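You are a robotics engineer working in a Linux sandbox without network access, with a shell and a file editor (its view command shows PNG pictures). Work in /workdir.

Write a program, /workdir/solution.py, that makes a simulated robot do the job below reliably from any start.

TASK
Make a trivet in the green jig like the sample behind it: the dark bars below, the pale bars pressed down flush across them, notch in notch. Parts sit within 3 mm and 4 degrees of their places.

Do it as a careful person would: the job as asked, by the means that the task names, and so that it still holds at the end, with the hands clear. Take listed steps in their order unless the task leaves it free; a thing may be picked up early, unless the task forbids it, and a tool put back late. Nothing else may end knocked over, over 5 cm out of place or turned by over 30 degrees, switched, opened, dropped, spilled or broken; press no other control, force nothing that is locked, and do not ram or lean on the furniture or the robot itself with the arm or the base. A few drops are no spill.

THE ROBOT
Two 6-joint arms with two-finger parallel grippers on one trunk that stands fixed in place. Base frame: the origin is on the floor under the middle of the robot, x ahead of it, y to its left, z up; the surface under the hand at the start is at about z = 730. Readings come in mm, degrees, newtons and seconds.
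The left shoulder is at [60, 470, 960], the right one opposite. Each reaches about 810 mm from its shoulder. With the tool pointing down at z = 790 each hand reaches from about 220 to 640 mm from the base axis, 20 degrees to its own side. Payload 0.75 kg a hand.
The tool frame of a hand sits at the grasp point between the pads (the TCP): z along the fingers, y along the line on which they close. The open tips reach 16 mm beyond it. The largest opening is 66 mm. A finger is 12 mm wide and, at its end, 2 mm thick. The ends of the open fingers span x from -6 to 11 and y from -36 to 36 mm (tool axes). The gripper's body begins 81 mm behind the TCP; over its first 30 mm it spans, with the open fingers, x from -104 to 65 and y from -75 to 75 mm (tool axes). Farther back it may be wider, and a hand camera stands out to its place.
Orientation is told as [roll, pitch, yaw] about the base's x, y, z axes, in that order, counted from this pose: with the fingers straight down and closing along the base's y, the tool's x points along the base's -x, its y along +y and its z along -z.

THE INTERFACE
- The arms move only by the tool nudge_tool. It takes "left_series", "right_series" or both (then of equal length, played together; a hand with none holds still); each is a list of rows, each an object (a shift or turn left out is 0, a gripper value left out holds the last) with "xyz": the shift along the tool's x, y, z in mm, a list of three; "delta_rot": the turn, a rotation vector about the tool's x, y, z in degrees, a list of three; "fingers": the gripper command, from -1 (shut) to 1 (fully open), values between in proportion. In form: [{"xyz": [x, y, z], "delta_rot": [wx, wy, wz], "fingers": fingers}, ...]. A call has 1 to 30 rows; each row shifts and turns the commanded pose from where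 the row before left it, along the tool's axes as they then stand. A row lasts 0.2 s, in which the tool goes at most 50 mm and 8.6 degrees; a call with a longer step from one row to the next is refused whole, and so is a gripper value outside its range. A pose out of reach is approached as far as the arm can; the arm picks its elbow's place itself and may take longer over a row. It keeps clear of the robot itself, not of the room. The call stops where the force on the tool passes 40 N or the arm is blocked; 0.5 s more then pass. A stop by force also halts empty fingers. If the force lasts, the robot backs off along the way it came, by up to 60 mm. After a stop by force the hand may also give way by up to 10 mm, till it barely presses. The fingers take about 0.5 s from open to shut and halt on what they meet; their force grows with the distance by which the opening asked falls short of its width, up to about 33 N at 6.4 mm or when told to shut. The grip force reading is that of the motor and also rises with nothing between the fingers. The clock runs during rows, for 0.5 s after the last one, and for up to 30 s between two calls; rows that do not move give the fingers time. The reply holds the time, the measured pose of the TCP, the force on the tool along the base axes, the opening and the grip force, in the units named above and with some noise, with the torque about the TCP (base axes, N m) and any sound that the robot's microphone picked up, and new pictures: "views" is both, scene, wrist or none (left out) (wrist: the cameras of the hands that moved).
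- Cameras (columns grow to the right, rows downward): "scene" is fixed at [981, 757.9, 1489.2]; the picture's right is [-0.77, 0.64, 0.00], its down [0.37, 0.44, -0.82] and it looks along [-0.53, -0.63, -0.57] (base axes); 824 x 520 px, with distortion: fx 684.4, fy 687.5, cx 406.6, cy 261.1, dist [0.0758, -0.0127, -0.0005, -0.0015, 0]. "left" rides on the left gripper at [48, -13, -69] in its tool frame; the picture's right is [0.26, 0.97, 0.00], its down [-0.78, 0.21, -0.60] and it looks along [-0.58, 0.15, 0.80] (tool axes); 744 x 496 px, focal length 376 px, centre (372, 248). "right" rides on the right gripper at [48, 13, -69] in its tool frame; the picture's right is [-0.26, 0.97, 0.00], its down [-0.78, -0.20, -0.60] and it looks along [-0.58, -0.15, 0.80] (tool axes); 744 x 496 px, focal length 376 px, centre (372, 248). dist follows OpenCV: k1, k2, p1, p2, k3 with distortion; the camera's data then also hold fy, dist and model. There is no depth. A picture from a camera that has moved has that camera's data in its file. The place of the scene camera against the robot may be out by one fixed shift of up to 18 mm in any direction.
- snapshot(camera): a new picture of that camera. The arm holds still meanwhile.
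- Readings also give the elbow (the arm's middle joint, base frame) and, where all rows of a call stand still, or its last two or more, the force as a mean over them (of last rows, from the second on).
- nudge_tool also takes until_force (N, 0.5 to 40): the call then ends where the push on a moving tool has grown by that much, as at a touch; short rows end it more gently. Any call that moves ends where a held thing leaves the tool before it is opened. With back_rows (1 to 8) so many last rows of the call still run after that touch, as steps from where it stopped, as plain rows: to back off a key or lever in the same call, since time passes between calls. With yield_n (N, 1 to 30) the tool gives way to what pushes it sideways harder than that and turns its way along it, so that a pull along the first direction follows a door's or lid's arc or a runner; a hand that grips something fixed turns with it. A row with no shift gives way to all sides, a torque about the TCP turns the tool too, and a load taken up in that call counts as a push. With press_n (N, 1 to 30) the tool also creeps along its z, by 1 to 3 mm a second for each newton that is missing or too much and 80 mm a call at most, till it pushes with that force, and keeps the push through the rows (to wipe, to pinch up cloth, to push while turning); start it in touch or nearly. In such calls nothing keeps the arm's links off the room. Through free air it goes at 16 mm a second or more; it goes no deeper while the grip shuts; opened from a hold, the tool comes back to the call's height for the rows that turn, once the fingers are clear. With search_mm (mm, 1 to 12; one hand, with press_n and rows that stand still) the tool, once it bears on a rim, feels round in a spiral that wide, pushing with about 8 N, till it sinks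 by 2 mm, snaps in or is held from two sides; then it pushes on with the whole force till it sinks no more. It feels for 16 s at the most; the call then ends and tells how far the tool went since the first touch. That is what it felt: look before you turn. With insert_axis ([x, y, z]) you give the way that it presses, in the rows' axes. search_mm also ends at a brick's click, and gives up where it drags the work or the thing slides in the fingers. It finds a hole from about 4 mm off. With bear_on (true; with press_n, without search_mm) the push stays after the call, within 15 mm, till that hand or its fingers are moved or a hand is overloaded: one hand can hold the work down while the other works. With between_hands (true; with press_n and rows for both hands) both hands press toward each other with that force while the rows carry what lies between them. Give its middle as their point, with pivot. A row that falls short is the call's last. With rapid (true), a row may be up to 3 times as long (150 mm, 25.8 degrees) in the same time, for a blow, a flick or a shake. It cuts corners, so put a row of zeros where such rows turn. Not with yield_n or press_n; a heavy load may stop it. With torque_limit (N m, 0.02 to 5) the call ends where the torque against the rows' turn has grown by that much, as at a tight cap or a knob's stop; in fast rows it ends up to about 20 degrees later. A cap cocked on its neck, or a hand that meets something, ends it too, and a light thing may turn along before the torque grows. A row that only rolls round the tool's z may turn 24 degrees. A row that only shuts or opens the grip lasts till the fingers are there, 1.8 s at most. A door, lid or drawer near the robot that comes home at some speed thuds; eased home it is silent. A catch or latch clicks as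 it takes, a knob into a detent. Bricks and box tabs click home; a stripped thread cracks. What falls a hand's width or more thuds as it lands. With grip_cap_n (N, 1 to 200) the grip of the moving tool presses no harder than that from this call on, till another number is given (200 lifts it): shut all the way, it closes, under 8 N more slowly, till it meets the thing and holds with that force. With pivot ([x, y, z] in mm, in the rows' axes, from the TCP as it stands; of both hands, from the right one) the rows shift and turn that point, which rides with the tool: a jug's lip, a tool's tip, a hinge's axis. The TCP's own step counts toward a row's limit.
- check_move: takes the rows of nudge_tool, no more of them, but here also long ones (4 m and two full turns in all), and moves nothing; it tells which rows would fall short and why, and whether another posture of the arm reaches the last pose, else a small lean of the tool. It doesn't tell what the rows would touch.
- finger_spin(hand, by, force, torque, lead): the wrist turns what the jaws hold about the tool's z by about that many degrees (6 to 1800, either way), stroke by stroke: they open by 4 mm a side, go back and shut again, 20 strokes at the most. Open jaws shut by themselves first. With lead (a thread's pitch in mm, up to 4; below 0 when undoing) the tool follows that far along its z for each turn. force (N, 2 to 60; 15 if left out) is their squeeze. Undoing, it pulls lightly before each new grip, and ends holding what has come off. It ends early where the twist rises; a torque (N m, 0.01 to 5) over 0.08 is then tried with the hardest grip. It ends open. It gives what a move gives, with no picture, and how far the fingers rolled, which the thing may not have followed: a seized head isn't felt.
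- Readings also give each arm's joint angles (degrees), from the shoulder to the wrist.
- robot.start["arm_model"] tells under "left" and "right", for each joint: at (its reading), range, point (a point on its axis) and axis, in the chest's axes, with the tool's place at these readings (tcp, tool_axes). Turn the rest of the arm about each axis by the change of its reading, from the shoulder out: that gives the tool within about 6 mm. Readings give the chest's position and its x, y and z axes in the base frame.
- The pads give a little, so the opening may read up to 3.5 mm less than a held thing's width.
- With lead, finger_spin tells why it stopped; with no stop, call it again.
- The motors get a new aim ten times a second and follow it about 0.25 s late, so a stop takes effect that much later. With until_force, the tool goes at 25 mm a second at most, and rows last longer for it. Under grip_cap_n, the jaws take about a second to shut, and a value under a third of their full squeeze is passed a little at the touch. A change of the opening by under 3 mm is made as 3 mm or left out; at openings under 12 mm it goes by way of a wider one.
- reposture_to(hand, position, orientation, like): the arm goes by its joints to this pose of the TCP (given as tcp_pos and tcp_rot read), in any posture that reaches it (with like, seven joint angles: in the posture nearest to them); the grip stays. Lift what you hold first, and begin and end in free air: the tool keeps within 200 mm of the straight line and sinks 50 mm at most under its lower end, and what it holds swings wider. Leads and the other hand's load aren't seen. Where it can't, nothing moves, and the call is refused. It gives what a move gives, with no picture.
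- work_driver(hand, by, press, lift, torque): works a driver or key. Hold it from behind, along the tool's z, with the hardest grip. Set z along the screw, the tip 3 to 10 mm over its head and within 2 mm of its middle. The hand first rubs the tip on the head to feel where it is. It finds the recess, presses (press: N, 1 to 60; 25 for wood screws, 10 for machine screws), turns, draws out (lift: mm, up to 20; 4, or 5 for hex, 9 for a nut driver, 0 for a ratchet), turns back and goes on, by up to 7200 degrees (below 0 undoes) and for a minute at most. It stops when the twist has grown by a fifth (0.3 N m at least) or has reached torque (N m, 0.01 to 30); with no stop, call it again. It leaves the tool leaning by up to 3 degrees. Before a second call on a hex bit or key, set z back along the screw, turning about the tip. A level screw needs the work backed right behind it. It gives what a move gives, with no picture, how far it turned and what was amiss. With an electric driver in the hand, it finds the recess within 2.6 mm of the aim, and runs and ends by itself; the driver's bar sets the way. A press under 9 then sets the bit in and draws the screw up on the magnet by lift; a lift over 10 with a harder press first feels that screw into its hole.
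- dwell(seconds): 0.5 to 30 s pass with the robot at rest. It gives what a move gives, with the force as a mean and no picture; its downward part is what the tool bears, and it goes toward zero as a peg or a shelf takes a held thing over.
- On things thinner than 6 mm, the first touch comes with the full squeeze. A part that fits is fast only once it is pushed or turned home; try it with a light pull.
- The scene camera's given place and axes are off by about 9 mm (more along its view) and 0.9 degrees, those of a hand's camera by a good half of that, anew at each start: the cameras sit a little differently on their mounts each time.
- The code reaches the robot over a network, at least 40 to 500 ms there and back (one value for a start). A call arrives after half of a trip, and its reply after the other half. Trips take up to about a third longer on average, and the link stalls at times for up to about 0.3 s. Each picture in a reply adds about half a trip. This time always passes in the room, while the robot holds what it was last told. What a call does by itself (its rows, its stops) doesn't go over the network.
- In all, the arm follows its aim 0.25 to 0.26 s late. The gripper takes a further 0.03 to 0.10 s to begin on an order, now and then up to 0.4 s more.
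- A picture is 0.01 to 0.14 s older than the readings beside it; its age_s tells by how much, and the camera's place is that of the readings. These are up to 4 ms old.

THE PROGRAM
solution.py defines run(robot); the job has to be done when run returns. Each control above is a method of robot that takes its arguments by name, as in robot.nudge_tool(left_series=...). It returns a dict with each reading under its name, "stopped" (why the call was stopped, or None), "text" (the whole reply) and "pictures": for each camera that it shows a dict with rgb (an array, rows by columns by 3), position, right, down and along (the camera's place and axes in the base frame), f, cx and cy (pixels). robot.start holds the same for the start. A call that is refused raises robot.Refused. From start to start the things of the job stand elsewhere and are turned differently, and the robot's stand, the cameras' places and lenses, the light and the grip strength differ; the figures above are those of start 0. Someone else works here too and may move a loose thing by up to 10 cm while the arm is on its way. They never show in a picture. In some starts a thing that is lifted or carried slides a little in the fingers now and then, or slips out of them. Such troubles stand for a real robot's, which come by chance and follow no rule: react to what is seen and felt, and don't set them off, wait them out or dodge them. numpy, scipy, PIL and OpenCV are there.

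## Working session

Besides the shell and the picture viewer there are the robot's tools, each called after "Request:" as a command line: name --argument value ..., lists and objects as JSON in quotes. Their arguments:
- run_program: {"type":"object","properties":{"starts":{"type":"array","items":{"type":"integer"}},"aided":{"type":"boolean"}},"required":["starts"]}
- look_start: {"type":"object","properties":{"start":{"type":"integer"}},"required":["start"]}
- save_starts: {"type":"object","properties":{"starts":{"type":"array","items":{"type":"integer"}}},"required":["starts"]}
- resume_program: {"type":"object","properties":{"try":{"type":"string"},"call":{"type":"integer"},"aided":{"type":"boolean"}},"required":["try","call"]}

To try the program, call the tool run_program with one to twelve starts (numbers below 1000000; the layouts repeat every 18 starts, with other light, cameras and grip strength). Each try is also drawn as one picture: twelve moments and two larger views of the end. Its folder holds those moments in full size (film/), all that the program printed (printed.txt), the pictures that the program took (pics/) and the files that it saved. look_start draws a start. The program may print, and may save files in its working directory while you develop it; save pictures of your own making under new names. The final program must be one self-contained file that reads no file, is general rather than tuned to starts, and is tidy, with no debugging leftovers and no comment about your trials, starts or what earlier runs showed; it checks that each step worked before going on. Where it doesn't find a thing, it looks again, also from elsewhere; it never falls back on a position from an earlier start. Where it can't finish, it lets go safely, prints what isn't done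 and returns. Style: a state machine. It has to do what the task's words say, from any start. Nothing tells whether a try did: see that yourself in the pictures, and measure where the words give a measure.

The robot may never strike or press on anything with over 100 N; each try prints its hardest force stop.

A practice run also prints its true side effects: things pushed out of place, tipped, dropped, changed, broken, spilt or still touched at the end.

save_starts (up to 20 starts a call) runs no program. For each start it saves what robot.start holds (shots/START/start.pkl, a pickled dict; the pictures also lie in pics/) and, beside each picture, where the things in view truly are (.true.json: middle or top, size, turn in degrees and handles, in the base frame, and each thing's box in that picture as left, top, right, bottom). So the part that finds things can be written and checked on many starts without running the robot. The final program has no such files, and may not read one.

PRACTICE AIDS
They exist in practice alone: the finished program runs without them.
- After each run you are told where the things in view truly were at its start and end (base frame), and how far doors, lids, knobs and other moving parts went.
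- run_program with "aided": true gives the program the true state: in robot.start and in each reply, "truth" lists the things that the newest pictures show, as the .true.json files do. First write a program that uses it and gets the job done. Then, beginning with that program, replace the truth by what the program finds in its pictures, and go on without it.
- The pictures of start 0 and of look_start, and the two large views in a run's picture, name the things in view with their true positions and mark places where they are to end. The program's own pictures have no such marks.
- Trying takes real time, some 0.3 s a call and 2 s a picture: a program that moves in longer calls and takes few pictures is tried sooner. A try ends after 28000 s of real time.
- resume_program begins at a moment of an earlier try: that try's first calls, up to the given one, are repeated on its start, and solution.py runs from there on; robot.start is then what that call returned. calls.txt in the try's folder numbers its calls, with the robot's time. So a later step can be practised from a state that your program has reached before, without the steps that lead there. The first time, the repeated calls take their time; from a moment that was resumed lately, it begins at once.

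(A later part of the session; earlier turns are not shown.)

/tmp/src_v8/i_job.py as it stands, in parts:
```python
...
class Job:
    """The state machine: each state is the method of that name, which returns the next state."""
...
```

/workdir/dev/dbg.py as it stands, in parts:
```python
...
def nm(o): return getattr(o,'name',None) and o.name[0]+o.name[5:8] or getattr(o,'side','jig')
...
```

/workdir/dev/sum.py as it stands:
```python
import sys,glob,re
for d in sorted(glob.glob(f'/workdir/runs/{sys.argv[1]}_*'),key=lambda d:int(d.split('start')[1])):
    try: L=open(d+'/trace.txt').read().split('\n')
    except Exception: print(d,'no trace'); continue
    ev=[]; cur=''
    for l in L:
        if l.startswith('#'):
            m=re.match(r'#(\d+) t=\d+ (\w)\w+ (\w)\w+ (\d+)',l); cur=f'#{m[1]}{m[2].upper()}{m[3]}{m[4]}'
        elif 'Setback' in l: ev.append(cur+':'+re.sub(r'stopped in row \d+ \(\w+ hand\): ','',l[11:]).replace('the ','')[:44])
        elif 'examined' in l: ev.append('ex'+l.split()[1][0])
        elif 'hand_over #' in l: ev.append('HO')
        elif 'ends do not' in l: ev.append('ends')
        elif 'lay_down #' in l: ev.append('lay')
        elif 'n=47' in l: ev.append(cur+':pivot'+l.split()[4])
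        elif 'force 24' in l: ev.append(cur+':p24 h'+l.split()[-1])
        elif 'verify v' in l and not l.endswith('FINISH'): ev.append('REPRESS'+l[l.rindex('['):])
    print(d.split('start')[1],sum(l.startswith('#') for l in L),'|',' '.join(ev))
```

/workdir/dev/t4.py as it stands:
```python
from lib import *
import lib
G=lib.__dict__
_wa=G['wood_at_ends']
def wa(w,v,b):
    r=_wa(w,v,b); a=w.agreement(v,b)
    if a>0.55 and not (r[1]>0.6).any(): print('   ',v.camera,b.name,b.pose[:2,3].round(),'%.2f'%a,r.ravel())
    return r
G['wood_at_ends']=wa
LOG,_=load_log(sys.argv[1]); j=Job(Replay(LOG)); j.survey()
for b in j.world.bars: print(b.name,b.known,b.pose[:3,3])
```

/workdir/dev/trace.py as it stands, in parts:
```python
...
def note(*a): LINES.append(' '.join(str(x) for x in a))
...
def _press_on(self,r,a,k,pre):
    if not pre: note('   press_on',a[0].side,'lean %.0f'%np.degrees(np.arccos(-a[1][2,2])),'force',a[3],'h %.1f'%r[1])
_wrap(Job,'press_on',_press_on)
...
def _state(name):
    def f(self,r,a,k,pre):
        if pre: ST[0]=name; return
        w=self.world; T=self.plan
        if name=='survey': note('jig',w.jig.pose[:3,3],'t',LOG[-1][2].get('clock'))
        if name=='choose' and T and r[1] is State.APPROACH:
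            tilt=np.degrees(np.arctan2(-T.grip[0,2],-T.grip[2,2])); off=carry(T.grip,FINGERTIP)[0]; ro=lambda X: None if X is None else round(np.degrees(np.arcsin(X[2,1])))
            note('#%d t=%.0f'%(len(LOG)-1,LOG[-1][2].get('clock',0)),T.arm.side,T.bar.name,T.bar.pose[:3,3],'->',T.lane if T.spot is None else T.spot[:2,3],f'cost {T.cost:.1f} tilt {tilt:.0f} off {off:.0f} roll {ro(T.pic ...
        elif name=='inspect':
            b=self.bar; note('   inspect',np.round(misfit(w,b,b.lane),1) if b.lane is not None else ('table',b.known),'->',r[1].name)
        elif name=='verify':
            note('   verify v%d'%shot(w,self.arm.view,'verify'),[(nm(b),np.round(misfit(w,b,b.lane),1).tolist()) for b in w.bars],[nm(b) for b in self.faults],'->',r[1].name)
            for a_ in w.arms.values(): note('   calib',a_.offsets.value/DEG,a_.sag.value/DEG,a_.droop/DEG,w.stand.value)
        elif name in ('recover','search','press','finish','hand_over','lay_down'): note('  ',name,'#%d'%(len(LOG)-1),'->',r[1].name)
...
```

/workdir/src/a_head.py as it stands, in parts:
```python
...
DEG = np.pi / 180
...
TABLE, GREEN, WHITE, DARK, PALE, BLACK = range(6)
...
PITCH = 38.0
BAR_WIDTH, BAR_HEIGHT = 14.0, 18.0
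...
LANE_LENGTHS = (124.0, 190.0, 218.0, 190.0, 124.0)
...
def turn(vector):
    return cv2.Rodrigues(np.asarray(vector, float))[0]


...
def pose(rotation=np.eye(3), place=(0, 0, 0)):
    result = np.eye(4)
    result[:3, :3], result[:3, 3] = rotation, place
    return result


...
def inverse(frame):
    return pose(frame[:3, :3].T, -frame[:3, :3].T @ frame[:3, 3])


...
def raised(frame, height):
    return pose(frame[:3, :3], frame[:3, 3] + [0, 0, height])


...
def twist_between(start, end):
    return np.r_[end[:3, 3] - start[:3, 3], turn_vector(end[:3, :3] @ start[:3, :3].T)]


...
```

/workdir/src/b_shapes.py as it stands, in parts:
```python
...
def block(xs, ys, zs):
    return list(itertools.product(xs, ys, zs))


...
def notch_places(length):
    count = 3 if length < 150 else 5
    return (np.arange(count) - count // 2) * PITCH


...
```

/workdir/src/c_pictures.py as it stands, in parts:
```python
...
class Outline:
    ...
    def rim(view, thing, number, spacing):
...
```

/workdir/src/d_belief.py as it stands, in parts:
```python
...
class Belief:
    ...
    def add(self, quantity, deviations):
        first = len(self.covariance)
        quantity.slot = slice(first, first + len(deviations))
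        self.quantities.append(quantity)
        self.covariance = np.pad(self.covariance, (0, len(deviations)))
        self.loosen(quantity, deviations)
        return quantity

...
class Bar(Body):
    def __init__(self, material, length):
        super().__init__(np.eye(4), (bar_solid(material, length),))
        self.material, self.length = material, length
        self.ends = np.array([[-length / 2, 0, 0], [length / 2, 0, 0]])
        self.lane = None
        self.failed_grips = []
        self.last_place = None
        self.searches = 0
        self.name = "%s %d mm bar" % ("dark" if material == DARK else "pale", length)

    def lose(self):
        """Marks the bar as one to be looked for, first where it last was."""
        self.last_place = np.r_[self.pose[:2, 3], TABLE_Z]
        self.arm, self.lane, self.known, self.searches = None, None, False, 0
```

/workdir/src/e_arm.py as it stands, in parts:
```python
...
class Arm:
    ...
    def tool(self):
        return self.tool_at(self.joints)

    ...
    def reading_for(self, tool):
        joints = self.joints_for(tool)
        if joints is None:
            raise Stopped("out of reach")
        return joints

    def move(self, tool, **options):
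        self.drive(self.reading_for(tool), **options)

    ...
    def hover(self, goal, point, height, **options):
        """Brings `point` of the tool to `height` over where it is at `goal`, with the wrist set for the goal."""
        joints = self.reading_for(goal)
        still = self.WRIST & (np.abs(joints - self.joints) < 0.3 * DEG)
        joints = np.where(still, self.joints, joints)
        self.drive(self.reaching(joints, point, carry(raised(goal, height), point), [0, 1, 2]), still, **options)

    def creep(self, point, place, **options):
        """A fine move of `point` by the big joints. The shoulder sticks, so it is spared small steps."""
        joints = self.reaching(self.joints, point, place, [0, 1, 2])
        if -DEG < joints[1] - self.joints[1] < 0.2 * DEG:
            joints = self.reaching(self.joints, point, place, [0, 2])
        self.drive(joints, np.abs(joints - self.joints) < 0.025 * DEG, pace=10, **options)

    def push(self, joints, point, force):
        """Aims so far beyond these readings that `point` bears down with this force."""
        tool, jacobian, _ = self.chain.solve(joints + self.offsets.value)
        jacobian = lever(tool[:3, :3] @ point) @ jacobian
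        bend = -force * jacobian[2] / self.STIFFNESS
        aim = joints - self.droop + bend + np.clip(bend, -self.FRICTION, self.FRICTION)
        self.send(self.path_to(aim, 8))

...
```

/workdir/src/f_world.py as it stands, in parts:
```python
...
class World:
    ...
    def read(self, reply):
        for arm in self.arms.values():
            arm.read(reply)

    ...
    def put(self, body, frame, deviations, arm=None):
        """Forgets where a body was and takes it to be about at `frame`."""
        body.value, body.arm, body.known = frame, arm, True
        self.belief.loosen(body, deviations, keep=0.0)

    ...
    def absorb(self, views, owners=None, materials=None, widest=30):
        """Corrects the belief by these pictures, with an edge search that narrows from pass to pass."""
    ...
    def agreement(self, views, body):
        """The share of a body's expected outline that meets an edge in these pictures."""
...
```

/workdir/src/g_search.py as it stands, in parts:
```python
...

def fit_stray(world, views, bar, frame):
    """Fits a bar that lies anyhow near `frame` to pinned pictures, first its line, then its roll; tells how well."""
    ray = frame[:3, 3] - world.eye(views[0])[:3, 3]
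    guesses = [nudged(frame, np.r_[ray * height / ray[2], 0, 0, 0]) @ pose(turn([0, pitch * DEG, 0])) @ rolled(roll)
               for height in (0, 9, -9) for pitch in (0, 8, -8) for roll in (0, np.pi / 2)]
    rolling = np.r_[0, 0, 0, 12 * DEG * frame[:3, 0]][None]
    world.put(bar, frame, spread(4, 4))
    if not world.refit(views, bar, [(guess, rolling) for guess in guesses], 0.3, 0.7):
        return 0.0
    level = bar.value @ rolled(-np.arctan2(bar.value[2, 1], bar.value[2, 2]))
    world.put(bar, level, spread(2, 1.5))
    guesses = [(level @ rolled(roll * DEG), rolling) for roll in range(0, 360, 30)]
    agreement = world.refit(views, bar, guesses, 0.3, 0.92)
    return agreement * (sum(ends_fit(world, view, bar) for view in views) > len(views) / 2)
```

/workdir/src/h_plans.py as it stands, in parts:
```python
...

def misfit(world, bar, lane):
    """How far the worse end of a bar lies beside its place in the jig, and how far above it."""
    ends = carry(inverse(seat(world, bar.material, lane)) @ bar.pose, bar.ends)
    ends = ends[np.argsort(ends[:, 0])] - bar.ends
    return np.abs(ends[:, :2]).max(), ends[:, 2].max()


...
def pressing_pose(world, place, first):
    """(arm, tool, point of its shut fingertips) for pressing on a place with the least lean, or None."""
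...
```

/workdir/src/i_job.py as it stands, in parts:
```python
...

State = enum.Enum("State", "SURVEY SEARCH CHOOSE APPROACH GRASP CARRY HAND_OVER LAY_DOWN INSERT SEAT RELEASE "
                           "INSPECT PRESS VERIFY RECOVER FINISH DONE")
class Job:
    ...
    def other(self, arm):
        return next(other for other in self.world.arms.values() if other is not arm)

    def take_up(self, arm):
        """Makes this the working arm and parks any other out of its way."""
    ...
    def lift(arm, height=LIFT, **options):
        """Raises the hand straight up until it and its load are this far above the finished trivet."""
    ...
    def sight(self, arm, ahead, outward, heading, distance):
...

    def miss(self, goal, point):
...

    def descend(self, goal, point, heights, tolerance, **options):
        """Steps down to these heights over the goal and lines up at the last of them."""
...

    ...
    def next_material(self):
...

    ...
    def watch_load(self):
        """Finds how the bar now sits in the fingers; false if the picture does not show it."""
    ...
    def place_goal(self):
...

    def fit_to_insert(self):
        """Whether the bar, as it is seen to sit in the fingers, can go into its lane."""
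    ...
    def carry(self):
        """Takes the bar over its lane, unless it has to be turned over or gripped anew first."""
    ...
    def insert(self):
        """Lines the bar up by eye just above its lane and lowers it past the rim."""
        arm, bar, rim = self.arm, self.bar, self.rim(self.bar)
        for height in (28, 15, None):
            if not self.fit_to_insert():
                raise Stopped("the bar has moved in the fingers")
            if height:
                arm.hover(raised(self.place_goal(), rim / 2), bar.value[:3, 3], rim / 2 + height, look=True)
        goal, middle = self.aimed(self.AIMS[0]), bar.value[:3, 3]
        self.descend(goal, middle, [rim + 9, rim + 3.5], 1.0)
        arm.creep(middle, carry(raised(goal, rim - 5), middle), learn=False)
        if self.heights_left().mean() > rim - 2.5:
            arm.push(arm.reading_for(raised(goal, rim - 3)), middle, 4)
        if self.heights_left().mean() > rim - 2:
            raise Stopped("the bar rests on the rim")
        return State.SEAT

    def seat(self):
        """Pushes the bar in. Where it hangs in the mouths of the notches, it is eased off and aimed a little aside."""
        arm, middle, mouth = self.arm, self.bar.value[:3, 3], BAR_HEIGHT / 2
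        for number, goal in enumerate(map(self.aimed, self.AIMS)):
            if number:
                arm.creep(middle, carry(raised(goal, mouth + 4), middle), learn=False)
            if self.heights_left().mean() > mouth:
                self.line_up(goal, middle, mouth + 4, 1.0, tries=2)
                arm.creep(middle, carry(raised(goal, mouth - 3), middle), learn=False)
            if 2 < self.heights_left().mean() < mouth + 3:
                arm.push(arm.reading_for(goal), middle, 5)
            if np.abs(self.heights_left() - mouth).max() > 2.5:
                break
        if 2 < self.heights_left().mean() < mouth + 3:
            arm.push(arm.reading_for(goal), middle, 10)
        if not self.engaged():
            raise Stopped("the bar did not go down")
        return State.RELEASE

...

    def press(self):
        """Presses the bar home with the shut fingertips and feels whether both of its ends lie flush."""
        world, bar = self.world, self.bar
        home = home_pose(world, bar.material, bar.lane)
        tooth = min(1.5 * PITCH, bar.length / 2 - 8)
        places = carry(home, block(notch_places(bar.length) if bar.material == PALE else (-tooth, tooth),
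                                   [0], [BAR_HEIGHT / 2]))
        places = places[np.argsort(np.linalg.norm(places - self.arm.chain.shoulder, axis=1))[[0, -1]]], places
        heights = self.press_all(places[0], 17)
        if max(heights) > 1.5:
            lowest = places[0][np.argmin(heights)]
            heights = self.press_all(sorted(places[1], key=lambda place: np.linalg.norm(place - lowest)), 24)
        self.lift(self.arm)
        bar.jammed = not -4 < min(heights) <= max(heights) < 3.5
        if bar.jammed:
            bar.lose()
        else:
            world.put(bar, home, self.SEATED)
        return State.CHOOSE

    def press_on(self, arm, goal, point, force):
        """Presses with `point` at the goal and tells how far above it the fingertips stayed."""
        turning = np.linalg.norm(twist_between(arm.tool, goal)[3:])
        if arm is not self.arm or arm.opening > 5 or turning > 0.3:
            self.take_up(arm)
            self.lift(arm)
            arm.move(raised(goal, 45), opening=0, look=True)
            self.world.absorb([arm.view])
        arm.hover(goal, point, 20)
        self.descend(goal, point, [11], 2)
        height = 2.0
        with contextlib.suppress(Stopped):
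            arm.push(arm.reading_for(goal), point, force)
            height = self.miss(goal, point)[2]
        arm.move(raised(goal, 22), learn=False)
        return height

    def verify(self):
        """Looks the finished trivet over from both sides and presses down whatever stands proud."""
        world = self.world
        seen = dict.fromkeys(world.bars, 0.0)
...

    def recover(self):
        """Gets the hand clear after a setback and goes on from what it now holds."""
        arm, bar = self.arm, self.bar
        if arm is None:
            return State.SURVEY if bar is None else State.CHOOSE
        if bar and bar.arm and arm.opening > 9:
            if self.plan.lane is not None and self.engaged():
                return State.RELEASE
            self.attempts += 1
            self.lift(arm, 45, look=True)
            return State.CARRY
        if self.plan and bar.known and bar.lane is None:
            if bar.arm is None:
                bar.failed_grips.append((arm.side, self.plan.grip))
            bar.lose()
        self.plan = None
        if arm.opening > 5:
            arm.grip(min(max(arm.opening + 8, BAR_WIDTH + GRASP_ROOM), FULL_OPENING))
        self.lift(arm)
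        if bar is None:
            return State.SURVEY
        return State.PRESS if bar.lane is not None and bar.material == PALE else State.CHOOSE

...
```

```bash
cd /workdir; python3 - <<'E'
p='src/i_job.py'; s=open(p).read()
def rep(a,b):
    global s
    assert s.count(a)==1,(s.count(a),a)
    s=s.replace(a,b)
def between(a,b,new):
    global s
    i=s.index(a); j=s.index(b,i); s=s[:i]+new+s[j:]
rep('INSERT SEAT RELEASE "','INSERT PUSH_IN RELEASE "')
rep('return State.SEAT','return State.PUSH_IN')
rep('def seat(self):','def push_in(self):')
between('''    def press(self):''','''    def recover(self):''','''    def press(self):
        """Presses the bar home with the shut fingertips and feels whether it lies flush at both ends.

        If not, it is pressed harder and all along, from its lower end on."""
        world, bar = self.world, self.bar
        home = seat(world, bar.material, bar.lane)
        tooth = min(1.5 * PITCH, bar.length / 2 - 8)
        offsets = notch_places(bar.length) if bar.material == PALE else (-tooth, tooth)
        places = sorted(carry(home, block(offsets, [0], [BAR_HEIGHT / 2])),
                        key=lambda place: np.linalg.norm(place - self.arm.chain.shoulder))
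        heights = [self.press_on(place, 17) for place in (places[0], places[-1])]
        if max(heights) > 1.5:
            places = places if heights[0] < heights[1] else places[::-1]
            heights = [self.press_on(place, 24) for place in places + places[:1]][-2:]
        self.lift(self.arm)
        bar.jammed = min(heights) < -4 or max(heights) > 3.5
        if bar.jammed:
            bar.lose()
        else:
            world.put(bar, home, self.SEATED)
        return State.CHOOSE

    def press_on(self, place, force):
        """Presses on a place, if a hand reaches it, and tells how far above it the fingertips stayed."""
        way = pressing_pose(self.world, place, self.arm)
        if way is None:
            return 0.0
        arm, goal, point = way
        turning = np.linalg.norm(twist_between(arm.tool, goal)[3:])
        if arm is not self.arm or arm.opening > 5 or turning > 0.3:
            self.take_up(arm)
            self.lift(arm)
            arm.move(raised(goal, 45), opening=0, look=True)
            self.world.absorb([arm.view])
        arm.hover(goal, point, 20)
        self.descend(goal, point, [11], 2)
        height = 2.0
        with contextlib.suppress(Stopped):
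            arm.push(arm.reading_for(goal), point, force)
            height = self.miss(goal, point)[2]
        arm.move(raised(goal, 22), learn=False)
        return height

    def verify(self):
        """Looks over the bars in the jig from both sides; those that do not lie right are to be pressed again."""
        world = self.world
        seen = {bar: 0.0 for bar in world.bars if bar.lane is not None}
        for bar in seen:
            world.put(bar, seat(world, bar.material, bar.lane), self.SEATED)
        for arm in (self.arm, self.other(self.arm)):
            for view in filter(None, (self.sight(arm, 0, 0, heading, 260) for heading in (-135, -45))):
                world.absorb([view])
                seen = {bar: max(share, world.agreement([view], bar)) for bar, share in seen.items()}
        self.faults = [bar for bar in seen if seen[bar] < 0.3 or max(misfit(world, bar, bar.lane)) > 2.5]
        self.suspects = [bar for bar in self.faults if not is_covered(world, bar)]
        if self.next_material() is not None:
            return State.CHOOSE
        self.reviews += 1
        return State.CHOOSE if self.suspects and self.reviews < 4 else State.FINISH

''')
rep("return State.PRESS if bar.lane is not None and bar.material == PALE else State.CHOOSE","return State.CHOOSE if bar.lane is None else State.PRESS")
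open(p,'w').write(s)
p='src/h_plans.py'; s=open(p).read()
rep('''def misfit(world, bar, lane):''','''def is_covered(world, bar):
    """Whether a pale bar in the jig holds this one down. The short bars do not cross one another."""
    return bar.material == DARK and any(other.material == PALE and other.lane is not None
                                        and max(bar.length, other.length) > min(LANE_LENGTHS) for other in world.bars)


def misfit(world, bar, lane):''')
open(p,'w').write(s)
p='src/d_belief.py'; s=open(p).read()
rep('''        self.lane = None
        self.failed_grips''','''        self.lane, self.jammed = None, False
        self.failed_grips''')
open(p,'w').write(s)
p='src/g_search.py'; s=open(p).read()
s=s.replace('\n\n\n\ndef fit_stray','\n\n\ndef fit_stray')
open(p,'w').write(s)
p='dev/trace.py'; s=open(p).read()
rep('''note('   press_on',a[0].side,'lean %.0f'%np.degrees(np.arccos(-a[1][2,2])),'force',a[3],'h %.1f'%r[1])''','''note('   press_on',self.arm.side,'lean %.0f'%np.degrees(np.arccos(-self.arm.tool[2,2])),nm(self.bar),'force',a[1],'h %.1f'%r[1])''')
rep('''for b in w.bars],[nm(b) for b in self.faults]''','''for b in w.bars if b.lane is not None],[nm(b) for b in self.faults]''')
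open(p,'w').write(s)
E
cat dev/drop.py; sed -n '/def recover/,/def finish/p' src/i_job.py
```

```text
# ---- dev: deliberate drops, to practise the recovery
_carry=Job.carry; DROPPED=set(); RNG=[None]
def _carry_drop(self):
    if RNG[0] is None: RNG[0]=np.random.default_rng(int(LOG[0][2]['left_tcp_pos'][0]*10)+int(LOG[0][2]['right_tcp_pos'][0]*1000))
    rng=RNG[0]; arm=self.arm
    if self.bar not in DROPPED and self.plan.lane is not None:
        DROPPED.add(self.bar)
        if rng.random()<0.45 and self.fit_to_insert():
            share=rng.choice([0,rng.random(),rng.random(),1]); roll=rng.choice([0,0,0,20,-20,45,-45])
            q=arm.joints+share*(arm.reading_for(raised(self.place_goal(),LIFT))-arm.joints); T=arm.tool_at(q)
            bp=T@self.bar.value; T2=raised(bp@rolled(roll*DEG)@inverse(self.bar.value),20*(abs(roll)>30))
            if arm.chain.slack(arm.joints_for(T2))<2*DEG: T2=T; roll=0
            note('TEST DROP share %.2f roll %d'%(share,roll))
            arm.move(T2); arm.grip(60); arm.grip(0)
            raise Stopped('test drop')
    return _carry(self)
Job.carry=_carry_drop
    def recover(self):
        """Gets the hand clear after a setback and goes on from what it now holds."""
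        arm, bar = self.arm, self.bar
        if arm is None:
            return State.SURVEY if bar is None else State.CHOOSE
        if bar and bar.arm and arm.opening > 9:
            if self.plan.lane is not None and self.engaged():
                return State.RELEASE
            self.attempts += 1
            self.lift(arm, 45, look=True)
            return State.CARRY
        if self.plan and bar.known and bar.lane is None:
            if bar.arm is None:
                bar.failed_grips.append((arm.side, self.plan.grip))
            bar.lose()
        self.plan = None
        if arm.opening > 5:
            arm.grip(min(max(arm.opening + 8, BAR_WIDTH + GRASP_ROOM), FULL_OPENING))
        self.lift(arm)
        if bar is None:
            return State.SURVEY
        return State.CHOOSE if bar.lane is None else State.PRESS

    def finish(self):
```

```bash
cd /workdir; cat > dev/mis.py <<'E'
# ---- dev: deliberately bad placements, to practise the checks
_insert=Job.insert; SPOILT=set(); RNG2=[None]
def _insert_badly(self):
    if RNG2[0] is None: RNG2[0]=np.random.default_rng(int(LOG[0][2]['left_tcp_pos'][1]*10)+int(LOG[0][2]['right_tcp_pos'][0]*1000)+50000)
    rng=RNG2[0]; arm,bar=self.arm,self.bar
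    if bar not in SPOILT:
        SPOILT.add(bar)
        if rng.random()<0.35 and self.fit_to_insert():
            S=seat(self.world,bar.material,self.plan.lane); mid=bar.value[:3,3]; rim=self.rim(bar); sg=rng.choice([-1,1])
            kind=rng.integers(2)
            d=([4.5,0,0,0,0,0] if kind else [0,2,0,0,0,1.3*DEG]) if bar.material==DARK else ([0,3,0,0,0,0] if kind else [0,1.8,0,0,0,1.5*DEG])
            d=np.array(d)*sg; T=S@pose(turn(d[3:]),d[:3])@inverse(S); goal=T@self.place_goal()
            note('TEST MISPLACE',d)
            arm.hover(goal,mid,rim+15,look=True); self.watch_load(); goal=T@self.place_goal()
            self.descend(goal,mid,[rim+9,rim+3.5],1.0)
            arm.creep(mid,carry(raised(goal,rim-4),mid),learn=False)
            if bar.material==PALE: arm.creep(mid,carry(raised(goal,7),mid),learn=False)
            return State.RELEASE
    return _insert(self)
Job.insert=_insert_badly
E
sed -i "s/elif 'hand_over #' in l/elif 'TEST' in l: ev.append(cur+':'+l[5:9])\n        elif 'hand_over #' in l/" dev/sum.py; dev/mk dev/mis.py; dev/py dev/t4.py 010_start50 2>&1 | tail -15
```

```text
    LOG,_=load_log(sys.argv[1]); j=Job(Replay(LOG)); j.survey()
                                                     ~~~~~~~~^^
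  File "/workdir/src/i_job.py", line 131, in survey
    find_bars(world, view)
    ~~~~~~~~~^^^^^^^^^^^^^
  File "/workdir/src/g_search.py", line 148, in find_bars
    bar.known = not (wood_at_ends(world, view, bar)[1] > 0.85).any()
                     ~~~~~~~~~~~~^^^^^^^^^^^^^^^^^^
  File "/workdir/dev/t4.py", line 6, in wa
    r=_wa(w,v,b); a=w.agreement(v,b)
                    ~~~~~~~~~~~^^^^^
  File "/workdir/src/f_world.py", line 114, in agreement
    for view in views:
                ^^^^^
TypeError: 'View' object is not iterable
```

```bash
cd /workdir; sed -i 's/w.agreement(v,b)/w.agreement([v],b)/' dev/t4.py; dev/py dev/t4.py 010_start50 2>&1 | tail -32 | cut -c1-150
```

```text
    right pale 218 mm bar [ 539. -237.] 0.91 [0.79 0.74 0.   0.01]
    right pale 190 mm bar [ 521. -197.] 0.93 [0.43 0.94 0.   0.  ]
    right pale 190 mm bar [ 506. -325.] 0.96 [0.53 0.95 0.   0.01]
    right pale 124 mm bar [ 552. -197.] 0.67 [1.   0.58 0.42 0.48]
    right pale 124 mm bar [ 555. -196.] 0.91 [1.   0.6  0.17 0.49]
    right pale 190 mm bar [ 525. -196.] 0.95 [1.   0.35 0.02 0.  ]
    right pale 124 mm bar [ 558. -198.] 0.89 [1.   0.62 0.1  0.5 ]
    right pale 190 mm bar [ 557. -196.] 0.76 [0.43 0.   0.4  0.  ]
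    right dark 124 mm bar [565. 124.] 0.61 [0.87 0.97 0.55 0.  ]
    right pale 124 mm bar [ 314. -203.] 0.94 [0.84 0.89 0.   0.  ]
    right pale 124 mm bar [ 365. -261.] 0.97 [0.92 0.46 0.   0.  ]
    left dark 218 mm bar [508. 178.] 0.90 [0.89 0.95 0.   0.  ]
    left dark 190 mm bar [486. 216.] 0.56 [0.91 0.98 0.01 0.  ]
    left dark 190 mm bar [485. 215.] 0.98 [0.86 1.   0.01 0.  ]
    left dark 124 mm bar [497. 122.] 0.75 [0.75 0.95 0.    nan]
    left pale 190 mm bar [ 528. -198.] 0.79 [0.76 0.89 0.   0.1 ]
    left pale 190 mm bar [ 526. -198.] 0.92 [0.72 0.94 0.02 0.  ]
    left dark 190 mm bar [537. 121.] 0.95 [0.98 0.98 0.   0.  ]
    left dark 124 mm bar [364. 188.] 0.57 [0.99 0.98 0.   0.05]
    left dark 124 mm bar [364. 190.] 0.97 [0.99 0.98 0.   0.  ]
    left dark 124 mm bar [305. 198.] 0.71 [0.99 0.98 0.01 0.02]
    left dark 124 mm bar [306. 200.] 0.94 [0.99 0.98 0.01 0.  ]
dark 124 mm bar True [363.89 190.23 739.  ]
dark 190 mm bar True [487.41 212.98 739.  ]
dark 218 mm bar True [510.2  175.39 739.  ]
dark 190 mm bar True [538.49 119.22 739.  ]
dark 124 mm bar True [306.25 199.86 739.  ]
pale 124 mm bar True [ 317.49 -206.4   739.  ]
pale 190 mm bar True [ 508.34 -327.96  739.  ]
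pale 218 mm bar True [ 542.54 -239.04  739.  ]
pale 190 mm bar True [ 527.43 -199.56  739.  ]
pale 124 mm bar True [ 366.99 -264.45  739.  ]
```

Request:
run_program --starts '[50,8,61,62,63,65]'

```text
start 50: the program ran to its end; ended at 2452 s after 1067 calls; force stops 4, the hardest at 45 N; side effects: dark bar is still touched; picture: runs/012_start50/film.png
truly, at the start (base frame, mm): long trivet bar middle [512.0, 173.0, 739.0], turned 4.0 degrees; medium trivet bar middle [540.0, 117.0, 739.0], turned 0.0 degrees; medium trivet bar middle [489.0, 211.0, 739.0], turned 0.0 degrees; short trivet bar middle [308.0, 198.0, 739.0], turned -105.0 degrees; short trivet bar middle [366.0, 188.0, 739.0], turned -89.0 degrees; long trivet bar middle [544.0, -241.0, 739.0], turned 1.0 degrees; medium trivet bar middle [528.0, -201.0, 739.0], turned -3.0 degrees; medium trivet bar middle [509.0, -329.0, 739.0], turned 6.0 degrees; short trivet bar middle [319.0, -208.0, 739.0], turned -85.0 degrees; short trivet bar middle [368.0, -266.0, 739.0], turned -104.0 degrees
truly, at the end (base frame, mm): long trivet bar middle [478.0, -94.0, 761.0], turned 5.0 degrees; medium trivet bar middle [464.0, -71.0, 856.0], turned -1.0 degrees; medium trivet bar middle [442.0, -86.0, 749.0], turned -162.0 degrees; short trivet bar middle [470.0, -118.0, 753.0], turned 180.0 degrees; short trivet bar middle [434.0, 14.0, 753.0], turned -2.0 degrees; long trivet bar middle [517.0, -192.0, 739.0], turned 0.0 degrees; medium trivet bar middle [300.0, 11.0, 739.0], turned 90.0 degrees; medium trivet bar middle [432.0, -252.0, 739.0], turned -1.0 degrees; short trivet bar middle [577.0, -288.0, 739.0], turned 30.0 degrees; short trivet bar middle [540.0, -110.0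, 855.0], turned 90.0 degrees; sample trivet middle [740.0, -40.0, 739.0], turned -90.0 degrees; fondue fork middle [574.0, 610.0, 818.0], turned -90.0 degrees; tea light middle [560.0, 447.0, 738.0], turned -90.0 degrees; burner cup middle [560.0, 525.0, 739.0], turned -90.0 degrees; fondue fork middle [618.0, 610.0, 818.0], turned -90.0 degrees; sample sign middle [740.0, 155.0, 750.0], turned -90.0 degrees
Not done: the dark 124 mm bar is not in its place.
Not done: the dark 190 mm bar is not in its place.
Not done: the dark 218 mm bar is not in its place.
Not done: the dark 190 mm bar is not in its place.
Not done: the dark 124 mm bar is not in its place.
Not done: the pale 124 mm bar is not in its place.
Not done: the pale 190 mm bar is not in its place.
Not done: the pale 218 mm bar is not in its place.
Not done: the pale 190 mm bar is not in its place.
Not done: the pale 124 mm bar is not in its place.
setbacks 37 calls 1068 clock 2451.9 real 3922 cpu 453

start 8: the program ran to its end; ended at 1397 s after 591 calls; force stops 0; side effects: none; picture: runs/012_start8/film.png
truly, at the start (base frame, mm): long trivet bar middle [462.0, 212.0, 739.0], turned -7.0 degrees; medium trivet bar middle [527.0, 154.0, 739.0], turned -1.0 degrees; medium trivet bar middle [461.0, 277.0, 739.0], turned 5.0 degrees; short trivet bar middle [239.0, 176.0, 739.0], turned -86.0 degrees; short trivet bar middle [305.0, 235.0, 739.0], turned -87.0 degrees; long trivet bar middle [495.0, -188.0, 739.0], turned -4.0 degrees; medium trivet bar middle [546.0, -137.0, 739.0], turned -1.0 degrees; medium trivet bar middle [449.0, -263.0, 739.0], turned -6.0 degrees; short trivet bar middle [272.0, -249.0, 739.0], turned -97.0 degrees; short trivet bar middle [249.0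, -99.0, 739.0], turned -98.0 degrees; tea light middle [510.0, 497.0, 738.0], turned -90.0 degrees; sample sign middle [690.0, 205.0, 750.0], turned -90.0 degrees; burner cup middle [510.0, 575.0, 739.0], turned -90.0 degrees; fondue pot middle [669.0, 535.0, 765.0], turned 0.0 degrees; sample trivet middle [690.0, 10.0, 739.0], turned -90.0 degrees; fondue fork middle [524.0, 660.0, 818.0], turned -90.0 degrees
truly, at the end (base frame, mm): long trivet bar middle [420.0, 10.0, 751.0], turned 0.0 degrees; medium trivet bar middle [420.0, -28.0, 751.0], turned 0.0 degrees; medium trivet bar middle [420.0, 48.0, 751.0], turned 180.0 degrees; short trivet bar middle [420.0, -66.0, 751.0], turned 180.0 degrees; short trivet bar middle [420.0, 86.0, 751.0], turned 0.0 degrees; long trivet bar middle [420.0, 10.0, 751.0], turned -90.0 degrees; medium trivet bar middle [458.0, 10.0, 751.0], turned 90.0 degrees; medium trivet bar middle [375.0, 11.0, 758.0], turned 90.0 degrees; short trivet bar middle [496.0, 10.0, 751.0], turned 90.0 degrees; short trivet bar middle [344.0, 10.0, 751.0], turned 90.0 degrees; tea light middle [510.0, 497.0, 738.0], turned -90.0 degrees; fondue fork middle [524.0, 660.0, 818.0], turned -90.0 degrees; burner cup middle [510.0, 575.0, 739.0], turned -90.0 degrees; fondue fork middle [568.0, 660.0, 818.0], turned -90.0 degrees; fondue fork middle [612.0, 660.0, 818.0], turned -90.0 degrees; fondue pot middle [669.0, 535.0, 765.0], turned 0.0 degrees
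Not done: the pale 190 mm bar is not in its place.
setbacks 1 calls 592 clock 1397.0 real 2185 cpu 197

start 61: the program ran to its end; ended at 726 s after 375 calls; force stops 0; side effects: none; picture: runs/012_start61/film.png
truly, at the start (base frame, mm): long trivet bar middle [517.0, 165.0, 739.0], turned 1.0 degrees; medium trivet bar middle [538.0, 125.0, 739.0], turned -1.0 degrees; medium trivet bar middle [489.0, 226.0, 739.0], turned -13.0 degrees; short trivet bar middle [299.0, 211.0, 739.0], turned -74.0 degrees; short trivet bar middle [368.0, 169.0, 739.0], turned -94.0 degrees; long trivet bar middle [522.0, -243.0, 739.0], turned -3.0 degrees; medium trivet bar middle [511.0, -189.0, 739.0], turned -4.0 degrees; medium trivet bar middle [506.0, -320.0, 739.0], turned -10.0 degrees; short trivet bar middle [301.0, -260.0, 739.0], turned -86.0 degrees; short trivet bar middle [360.0, -232.0, 739.0], turned -72.0 degrees
truly, at the end (base frame, mm): long trivet bar middle [469.0, -41.0, 751.0], turned 0.0 degrees; medium trivet bar middle [469.0, -79.0, 751.0], turned 180.0 degrees; medium trivet bar middle [469.0, -3.0, 751.0], turned 0.0 degrees; short trivet bar middle [470.0, 35.0, 751.0], turned 0.0 degrees; short trivet bar middle [469.0, -117.0, 751.0], turned 180.0 degrees; long trivet bar middle [470.0, -41.0, 751.0], turned 90.0 degrees; medium trivet bar middle [507.0, -41.0, 751.0], turned 90.0 degrees; medium trivet bar middle [432.0, -41.0, 751.0], turned 90.0 degrees; short trivet bar middle [394.0, -41.0, 751.0], turned -90.0 degrees; short trivet bar middle [545.0, -41.0, 751.0], turned 90.0 degrees; tea light middle [560.0, 447.0, 738.0], turned -90.0 degrees; burner cup middle [560.0, 525.0, 739.0], turned -90.0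 degrees
setbacks 0 calls 376 clock 726.3 real 1147 cpu 49

start 62: the program ran to its end; ended at 5875 s after 1485 calls; force stops 22, the hardest at 51 N; side effects: none; picture: runs/012_start62/film.png
truly, at the start (base frame, mm): long trivet bar middle [462.0, 212.0, 739.0], turned -7.0 degrees; medium trivet bar middle [527.0, 154.0, 739.0], turned -1.0 degrees; medium trivet bar middle [461.0, 277.0, 739.0], turned 5.0 degrees; short trivet bar middle [239.0, 176.0, 739.0], turned -86.0 degrees; short trivet bar middle [305.0, 235.0, 739.0], turned -87.0 degrees; long trivet bar middle [495.0, -188.0, 739.0], turned -4.0 degrees; medium trivet bar middle [546.0, -138.0, 739.0], turned -1.0 degrees; medium trivet bar middle [448.0, -263.0, 739.0], turned -6.0 degrees; short trivet bar middle [272.0, -249.0, 739.0], turned -97.0 degrees; short trivet bar middle [249.0, -99.0, 739.0], turned -98.0 degrees; tea light middle [510.0, 497.0, 738.0], turned -90.0 degrees; sample sign middle [690.0, 205.0, 750.0], turned -90.0 degrees
truly, at the end (base frame, mm): long trivet bar middle [382.0, -36.0, 753.0], turned 13.0 degrees; medium trivet bar middle [310.0, 190.0, 753.0], turned 178.0 degrees; medium trivet bar middle [312.0, 263.0, 737.0], turned 174.0 degrees; short trivet bar middle [426.0, -57.0, 751.0], turned -159.0 degrees; short trivet bar middle [319.0, 152.0, 737.0], turned 4.0 degrees; long trivet bar middle [352.0, 130.0, 753.0], turned 13.0 degrees; medium trivet bar middle [374.0, 131.0, 737.0], turned 180.0 degrees; medium trivet bar middle [363.0, 182.0, 737.0], turned 158.0 degrees; short trivet bar middle [387.0, 226.0, 753.0], turned 88.0 degrees; short trivet bar middle [236.0, 231.0, 749.0], turned -92.0 degrees; tea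 light middle [510.0, 497.0, 738.0], turned -90.0 degrees; burner cup middle [510.0, 575.0, 739.0], turned -90.0 degrees
Not done: the dark 124 mm bar is not in its place.
Not done: the dark 190 mm bar is not in its place.
Not done: the dark 218 mm bar is not in its place.
Not done: the dark 190 mm bar is not in its place.
Not done: the dark 124 mm bar is not in its place.
Not done: the pale 124 mm bar is not in its place.
Not done: the pale 190 mm bar is not in its place.
Not done: the pale 218 mm bar is not in its place.
Not done: the pale 190 mm bar is not in its place.
Not done: the pale 124 mm bar is not in its place.
setbacks 25 calls 1486 clock 5875.1 real 8023 cpu 1594

start 63: the program ran to its end; ended at 1126 s after 616 calls; force stops 0; side effects: none; picture: runs/012_start63/film.png
truly, at the start (base frame, mm): long trivet bar middle [496.0, 116.0, 739.0], turned 3.0 degrees; medium trivet bar middle [486.0, 76.0, 739.0], turned 0.0 degrees; medium trivet bar middle [524.0, 201.0, 739.0], turned 20.0 degrees; short trivet bar middle [295.0, 124.0, 739.0], turned 108.0 degrees; short trivet bar middle [353.0, 110.0, 739.0], turned -86.0 degrees; long trivet bar middle [491.0, -293.0, 739.0], turned 7.0 degrees; medium trivet bar middle [565.0, -232.0, 739.0], turned 4.0 degrees; medium trivet bar middle [503.0, -371.0, 739.0], turned -4.0 degrees; short trivet bar middle [301.0, -245.0, 739.0], turned -90.0 degrees; short trivet bar middle [351.0, -304.0, 739.0], turned -96.0 degrees
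truly, at the end (base frame, mm): long trivet bar middle [469.0, -91.0, 751.0], turned 180.0 degrees; medium trivet bar middle [469.0, -129.0, 751.0], turned 180.0 degrees; medium trivet bar middle [469.0, -53.0, 751.0], turned 0.0 degrees; short trivet bar middle [469.0, -166.0, 751.0], turned 180.0 degrees; short trivet bar middle [470.0, -14.0, 751.0], turned 180.0 degrees; long trivet bar middle [470.0, -90.0, 751.0], turned -90.0 degrees; medium trivet bar middle [508.0, -90.0, 751.0], turned 90.0 degrees; medium trivet bar middle [432.0, -90.0, 751.0], turned 90.0 degrees; short trivet bar middle [545.0, -91.0, 751.0], turned -90.0 degrees; short trivet bar middle [394.0, -90.0, 751.0], turned -90.0 degrees; tea light middle [560.0, 397.0, 738.0], turned -90.0 degrees; burner cup middle [560.0, 475.0, 739.0], turned -90.0 degrees; fork holder middle [640.0, 560.0, 773.0], turned 0.0 degrees
setbacks 0 calls 617 clock 1125.7 real 1772 cpu 107

start 65: the program ran to its end; ended at 747 s after 408 calls; force stops 0; side effects: none; picture: runs/012_start65/film.png
truly, at the start (base frame, mm): long trivet bar middle [617.0, 163.0, 739.0], turned -7.0 degrees; medium trivet bar middle [579.0, 94.0, 739.0], turned 0.0 degrees; medium trivet bar middle [556.0, 255.0, 739.0], turned 15.0 degrees; short trivet bar middle [357.0, 189.0, 739.0], turned 71.0 degrees; short trivet bar middle [422.0, 168.0, 739.0], turned -88.0 degrees; long trivet bar middle [608.0, -255.0, 739.0], turned -3.0 degrees; medium trivet bar middle [576.0, -199.0, 739.0], turned 0.0 degrees; medium trivet bar middle [526.0, -340.0, 739.0], turned 0.0 degrees; short trivet bar middle [356.0, -245.0, 739.0], turned -93.0 degrees; short trivet bar middle [399.0, -296.0, 739.0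], turned -93.0 degrees
truly, at the end (base frame, mm): long trivet bar middle [519.0, -41.0, 751.0], turned 0.0 degrees; medium trivet bar middle [519.0, -79.0, 751.0], turned 0.0 degrees; medium trivet bar middle [520.0, -3.0, 751.0], turned 0.0 degrees; short trivet bar middle [520.0, -116.0, 751.0], turned 0.0 degrees; short trivet bar middle [520.0, 36.0, 751.0], turned 0.0 degrees; long trivet bar middle [516.0, -41.0, 756.0], turned 90.0 degrees; medium trivet bar middle [558.0, -40.0, 751.0], turned 90.0 degrees; medium trivet bar middle [482.0, -40.0, 751.0], turned -90.0 degrees; short trivet bar middle [444.0, -40.0, 751.0], turned -90.0 degrees; short trivet bar middle [595.0, -41.0, 751.0], turned 90.0 degrees; tea light middle [610.0, 447.0, 738.0], turned -90.0 degrees; burner cup middle [610.0, 525.0, 739.0], turned -90.0 degrees
setbacks 0 calls 409 clock 747.2 real 1244 cpu 74
```

```bash
cd /workdir; ls; ls runs | tail -30; wc -l src/*.py; cat dev/mk; cat dev/mis.py
```

```text
__pycache__
dev
pics
runs
shots
solution.py
src
start0
002_start0
003_start3
004_start8
005_start8
006_start8
007_start8
008_start0
008_start17
008_start8
009_start19
009_start23
009_start27
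010_start38
010_start39
010_start40
010_start42
010_start43
010_start46
010_start47
010_start48
010_start49
010_start50
010_start51
010_start52
012_start50
012_start61
012_start62
012_start63
012_start65
012_start8
  101 src/a_head.py
  100 src/b_shapes.py
  185 src/c_pictures.py
   84 src/d_belief.py
  272 src/e_arm.py
  146 src/f_world.py
  194 src/g_search.py
  288 src/h_plans.py
  531 src/i_job.py
 1901 total
#!/bin/bash
cd /workdir; cat src/[a-z]_*.py dev/dbg.py dev/trace.py "$@" > solution.py; python3 -m py_compile solution.py
# ---- dev: deliberately bad placements, to practise the checks
_insert=Job.insert; SPOILT=set(); RNG2=[None]
def _insert_badly(self):
    if RNG2[0] is None: RNG2[0]=np.random.default_rng(int(LOG[0][2]['left_tcp_pos'][1]*10)+int(LOG[0][2]['right_tcp_pos'][0]*1000)+50000)
    rng=RNG2[0]; arm,bar=self.arm,self.bar
    if bar not in SPOILT:
        SPOILT.add(bar)
        if rng.random()<0.35 and self.fit_to_insert():
            S=seat(self.world,bar.material,self.plan.lane); mid=bar.value[:3,3]; rim=self.rim(bar); sg=rng.choice([-1,1])
            kind=rng.integers(2)
            d=([4.5,0,0,0,0,0] if kind else [0,2,0,0,0,1.3*DEG]) if bar.material==DARK else ([0,3,0,0,0,0] if kind else [0,1.8,0,0,0,1.5*DEG])
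            d=np.array(d)*sg; T=S@pose(turn(d[3:]),d[:3])@inverse(S); goal=T@self.place_goal()
            note('TEST MISPLACE',d)
            arm.hover(goal,mid,rim+15,look=True); self.watch_load(); goal=T@self.place_goal()
            self.descend(goal,mid,[rim+9,rim+3.5],1.0)
            arm.creep(mid,carry(raised(goal,rim-4),mid),learn=False)
            if bar.material==PALE: arm.creep(mid,carry(raised(goal,7),mid),learn=False)
            return State.RELEASE
    return _insert(self)
Job.insert=_insert_badly
```

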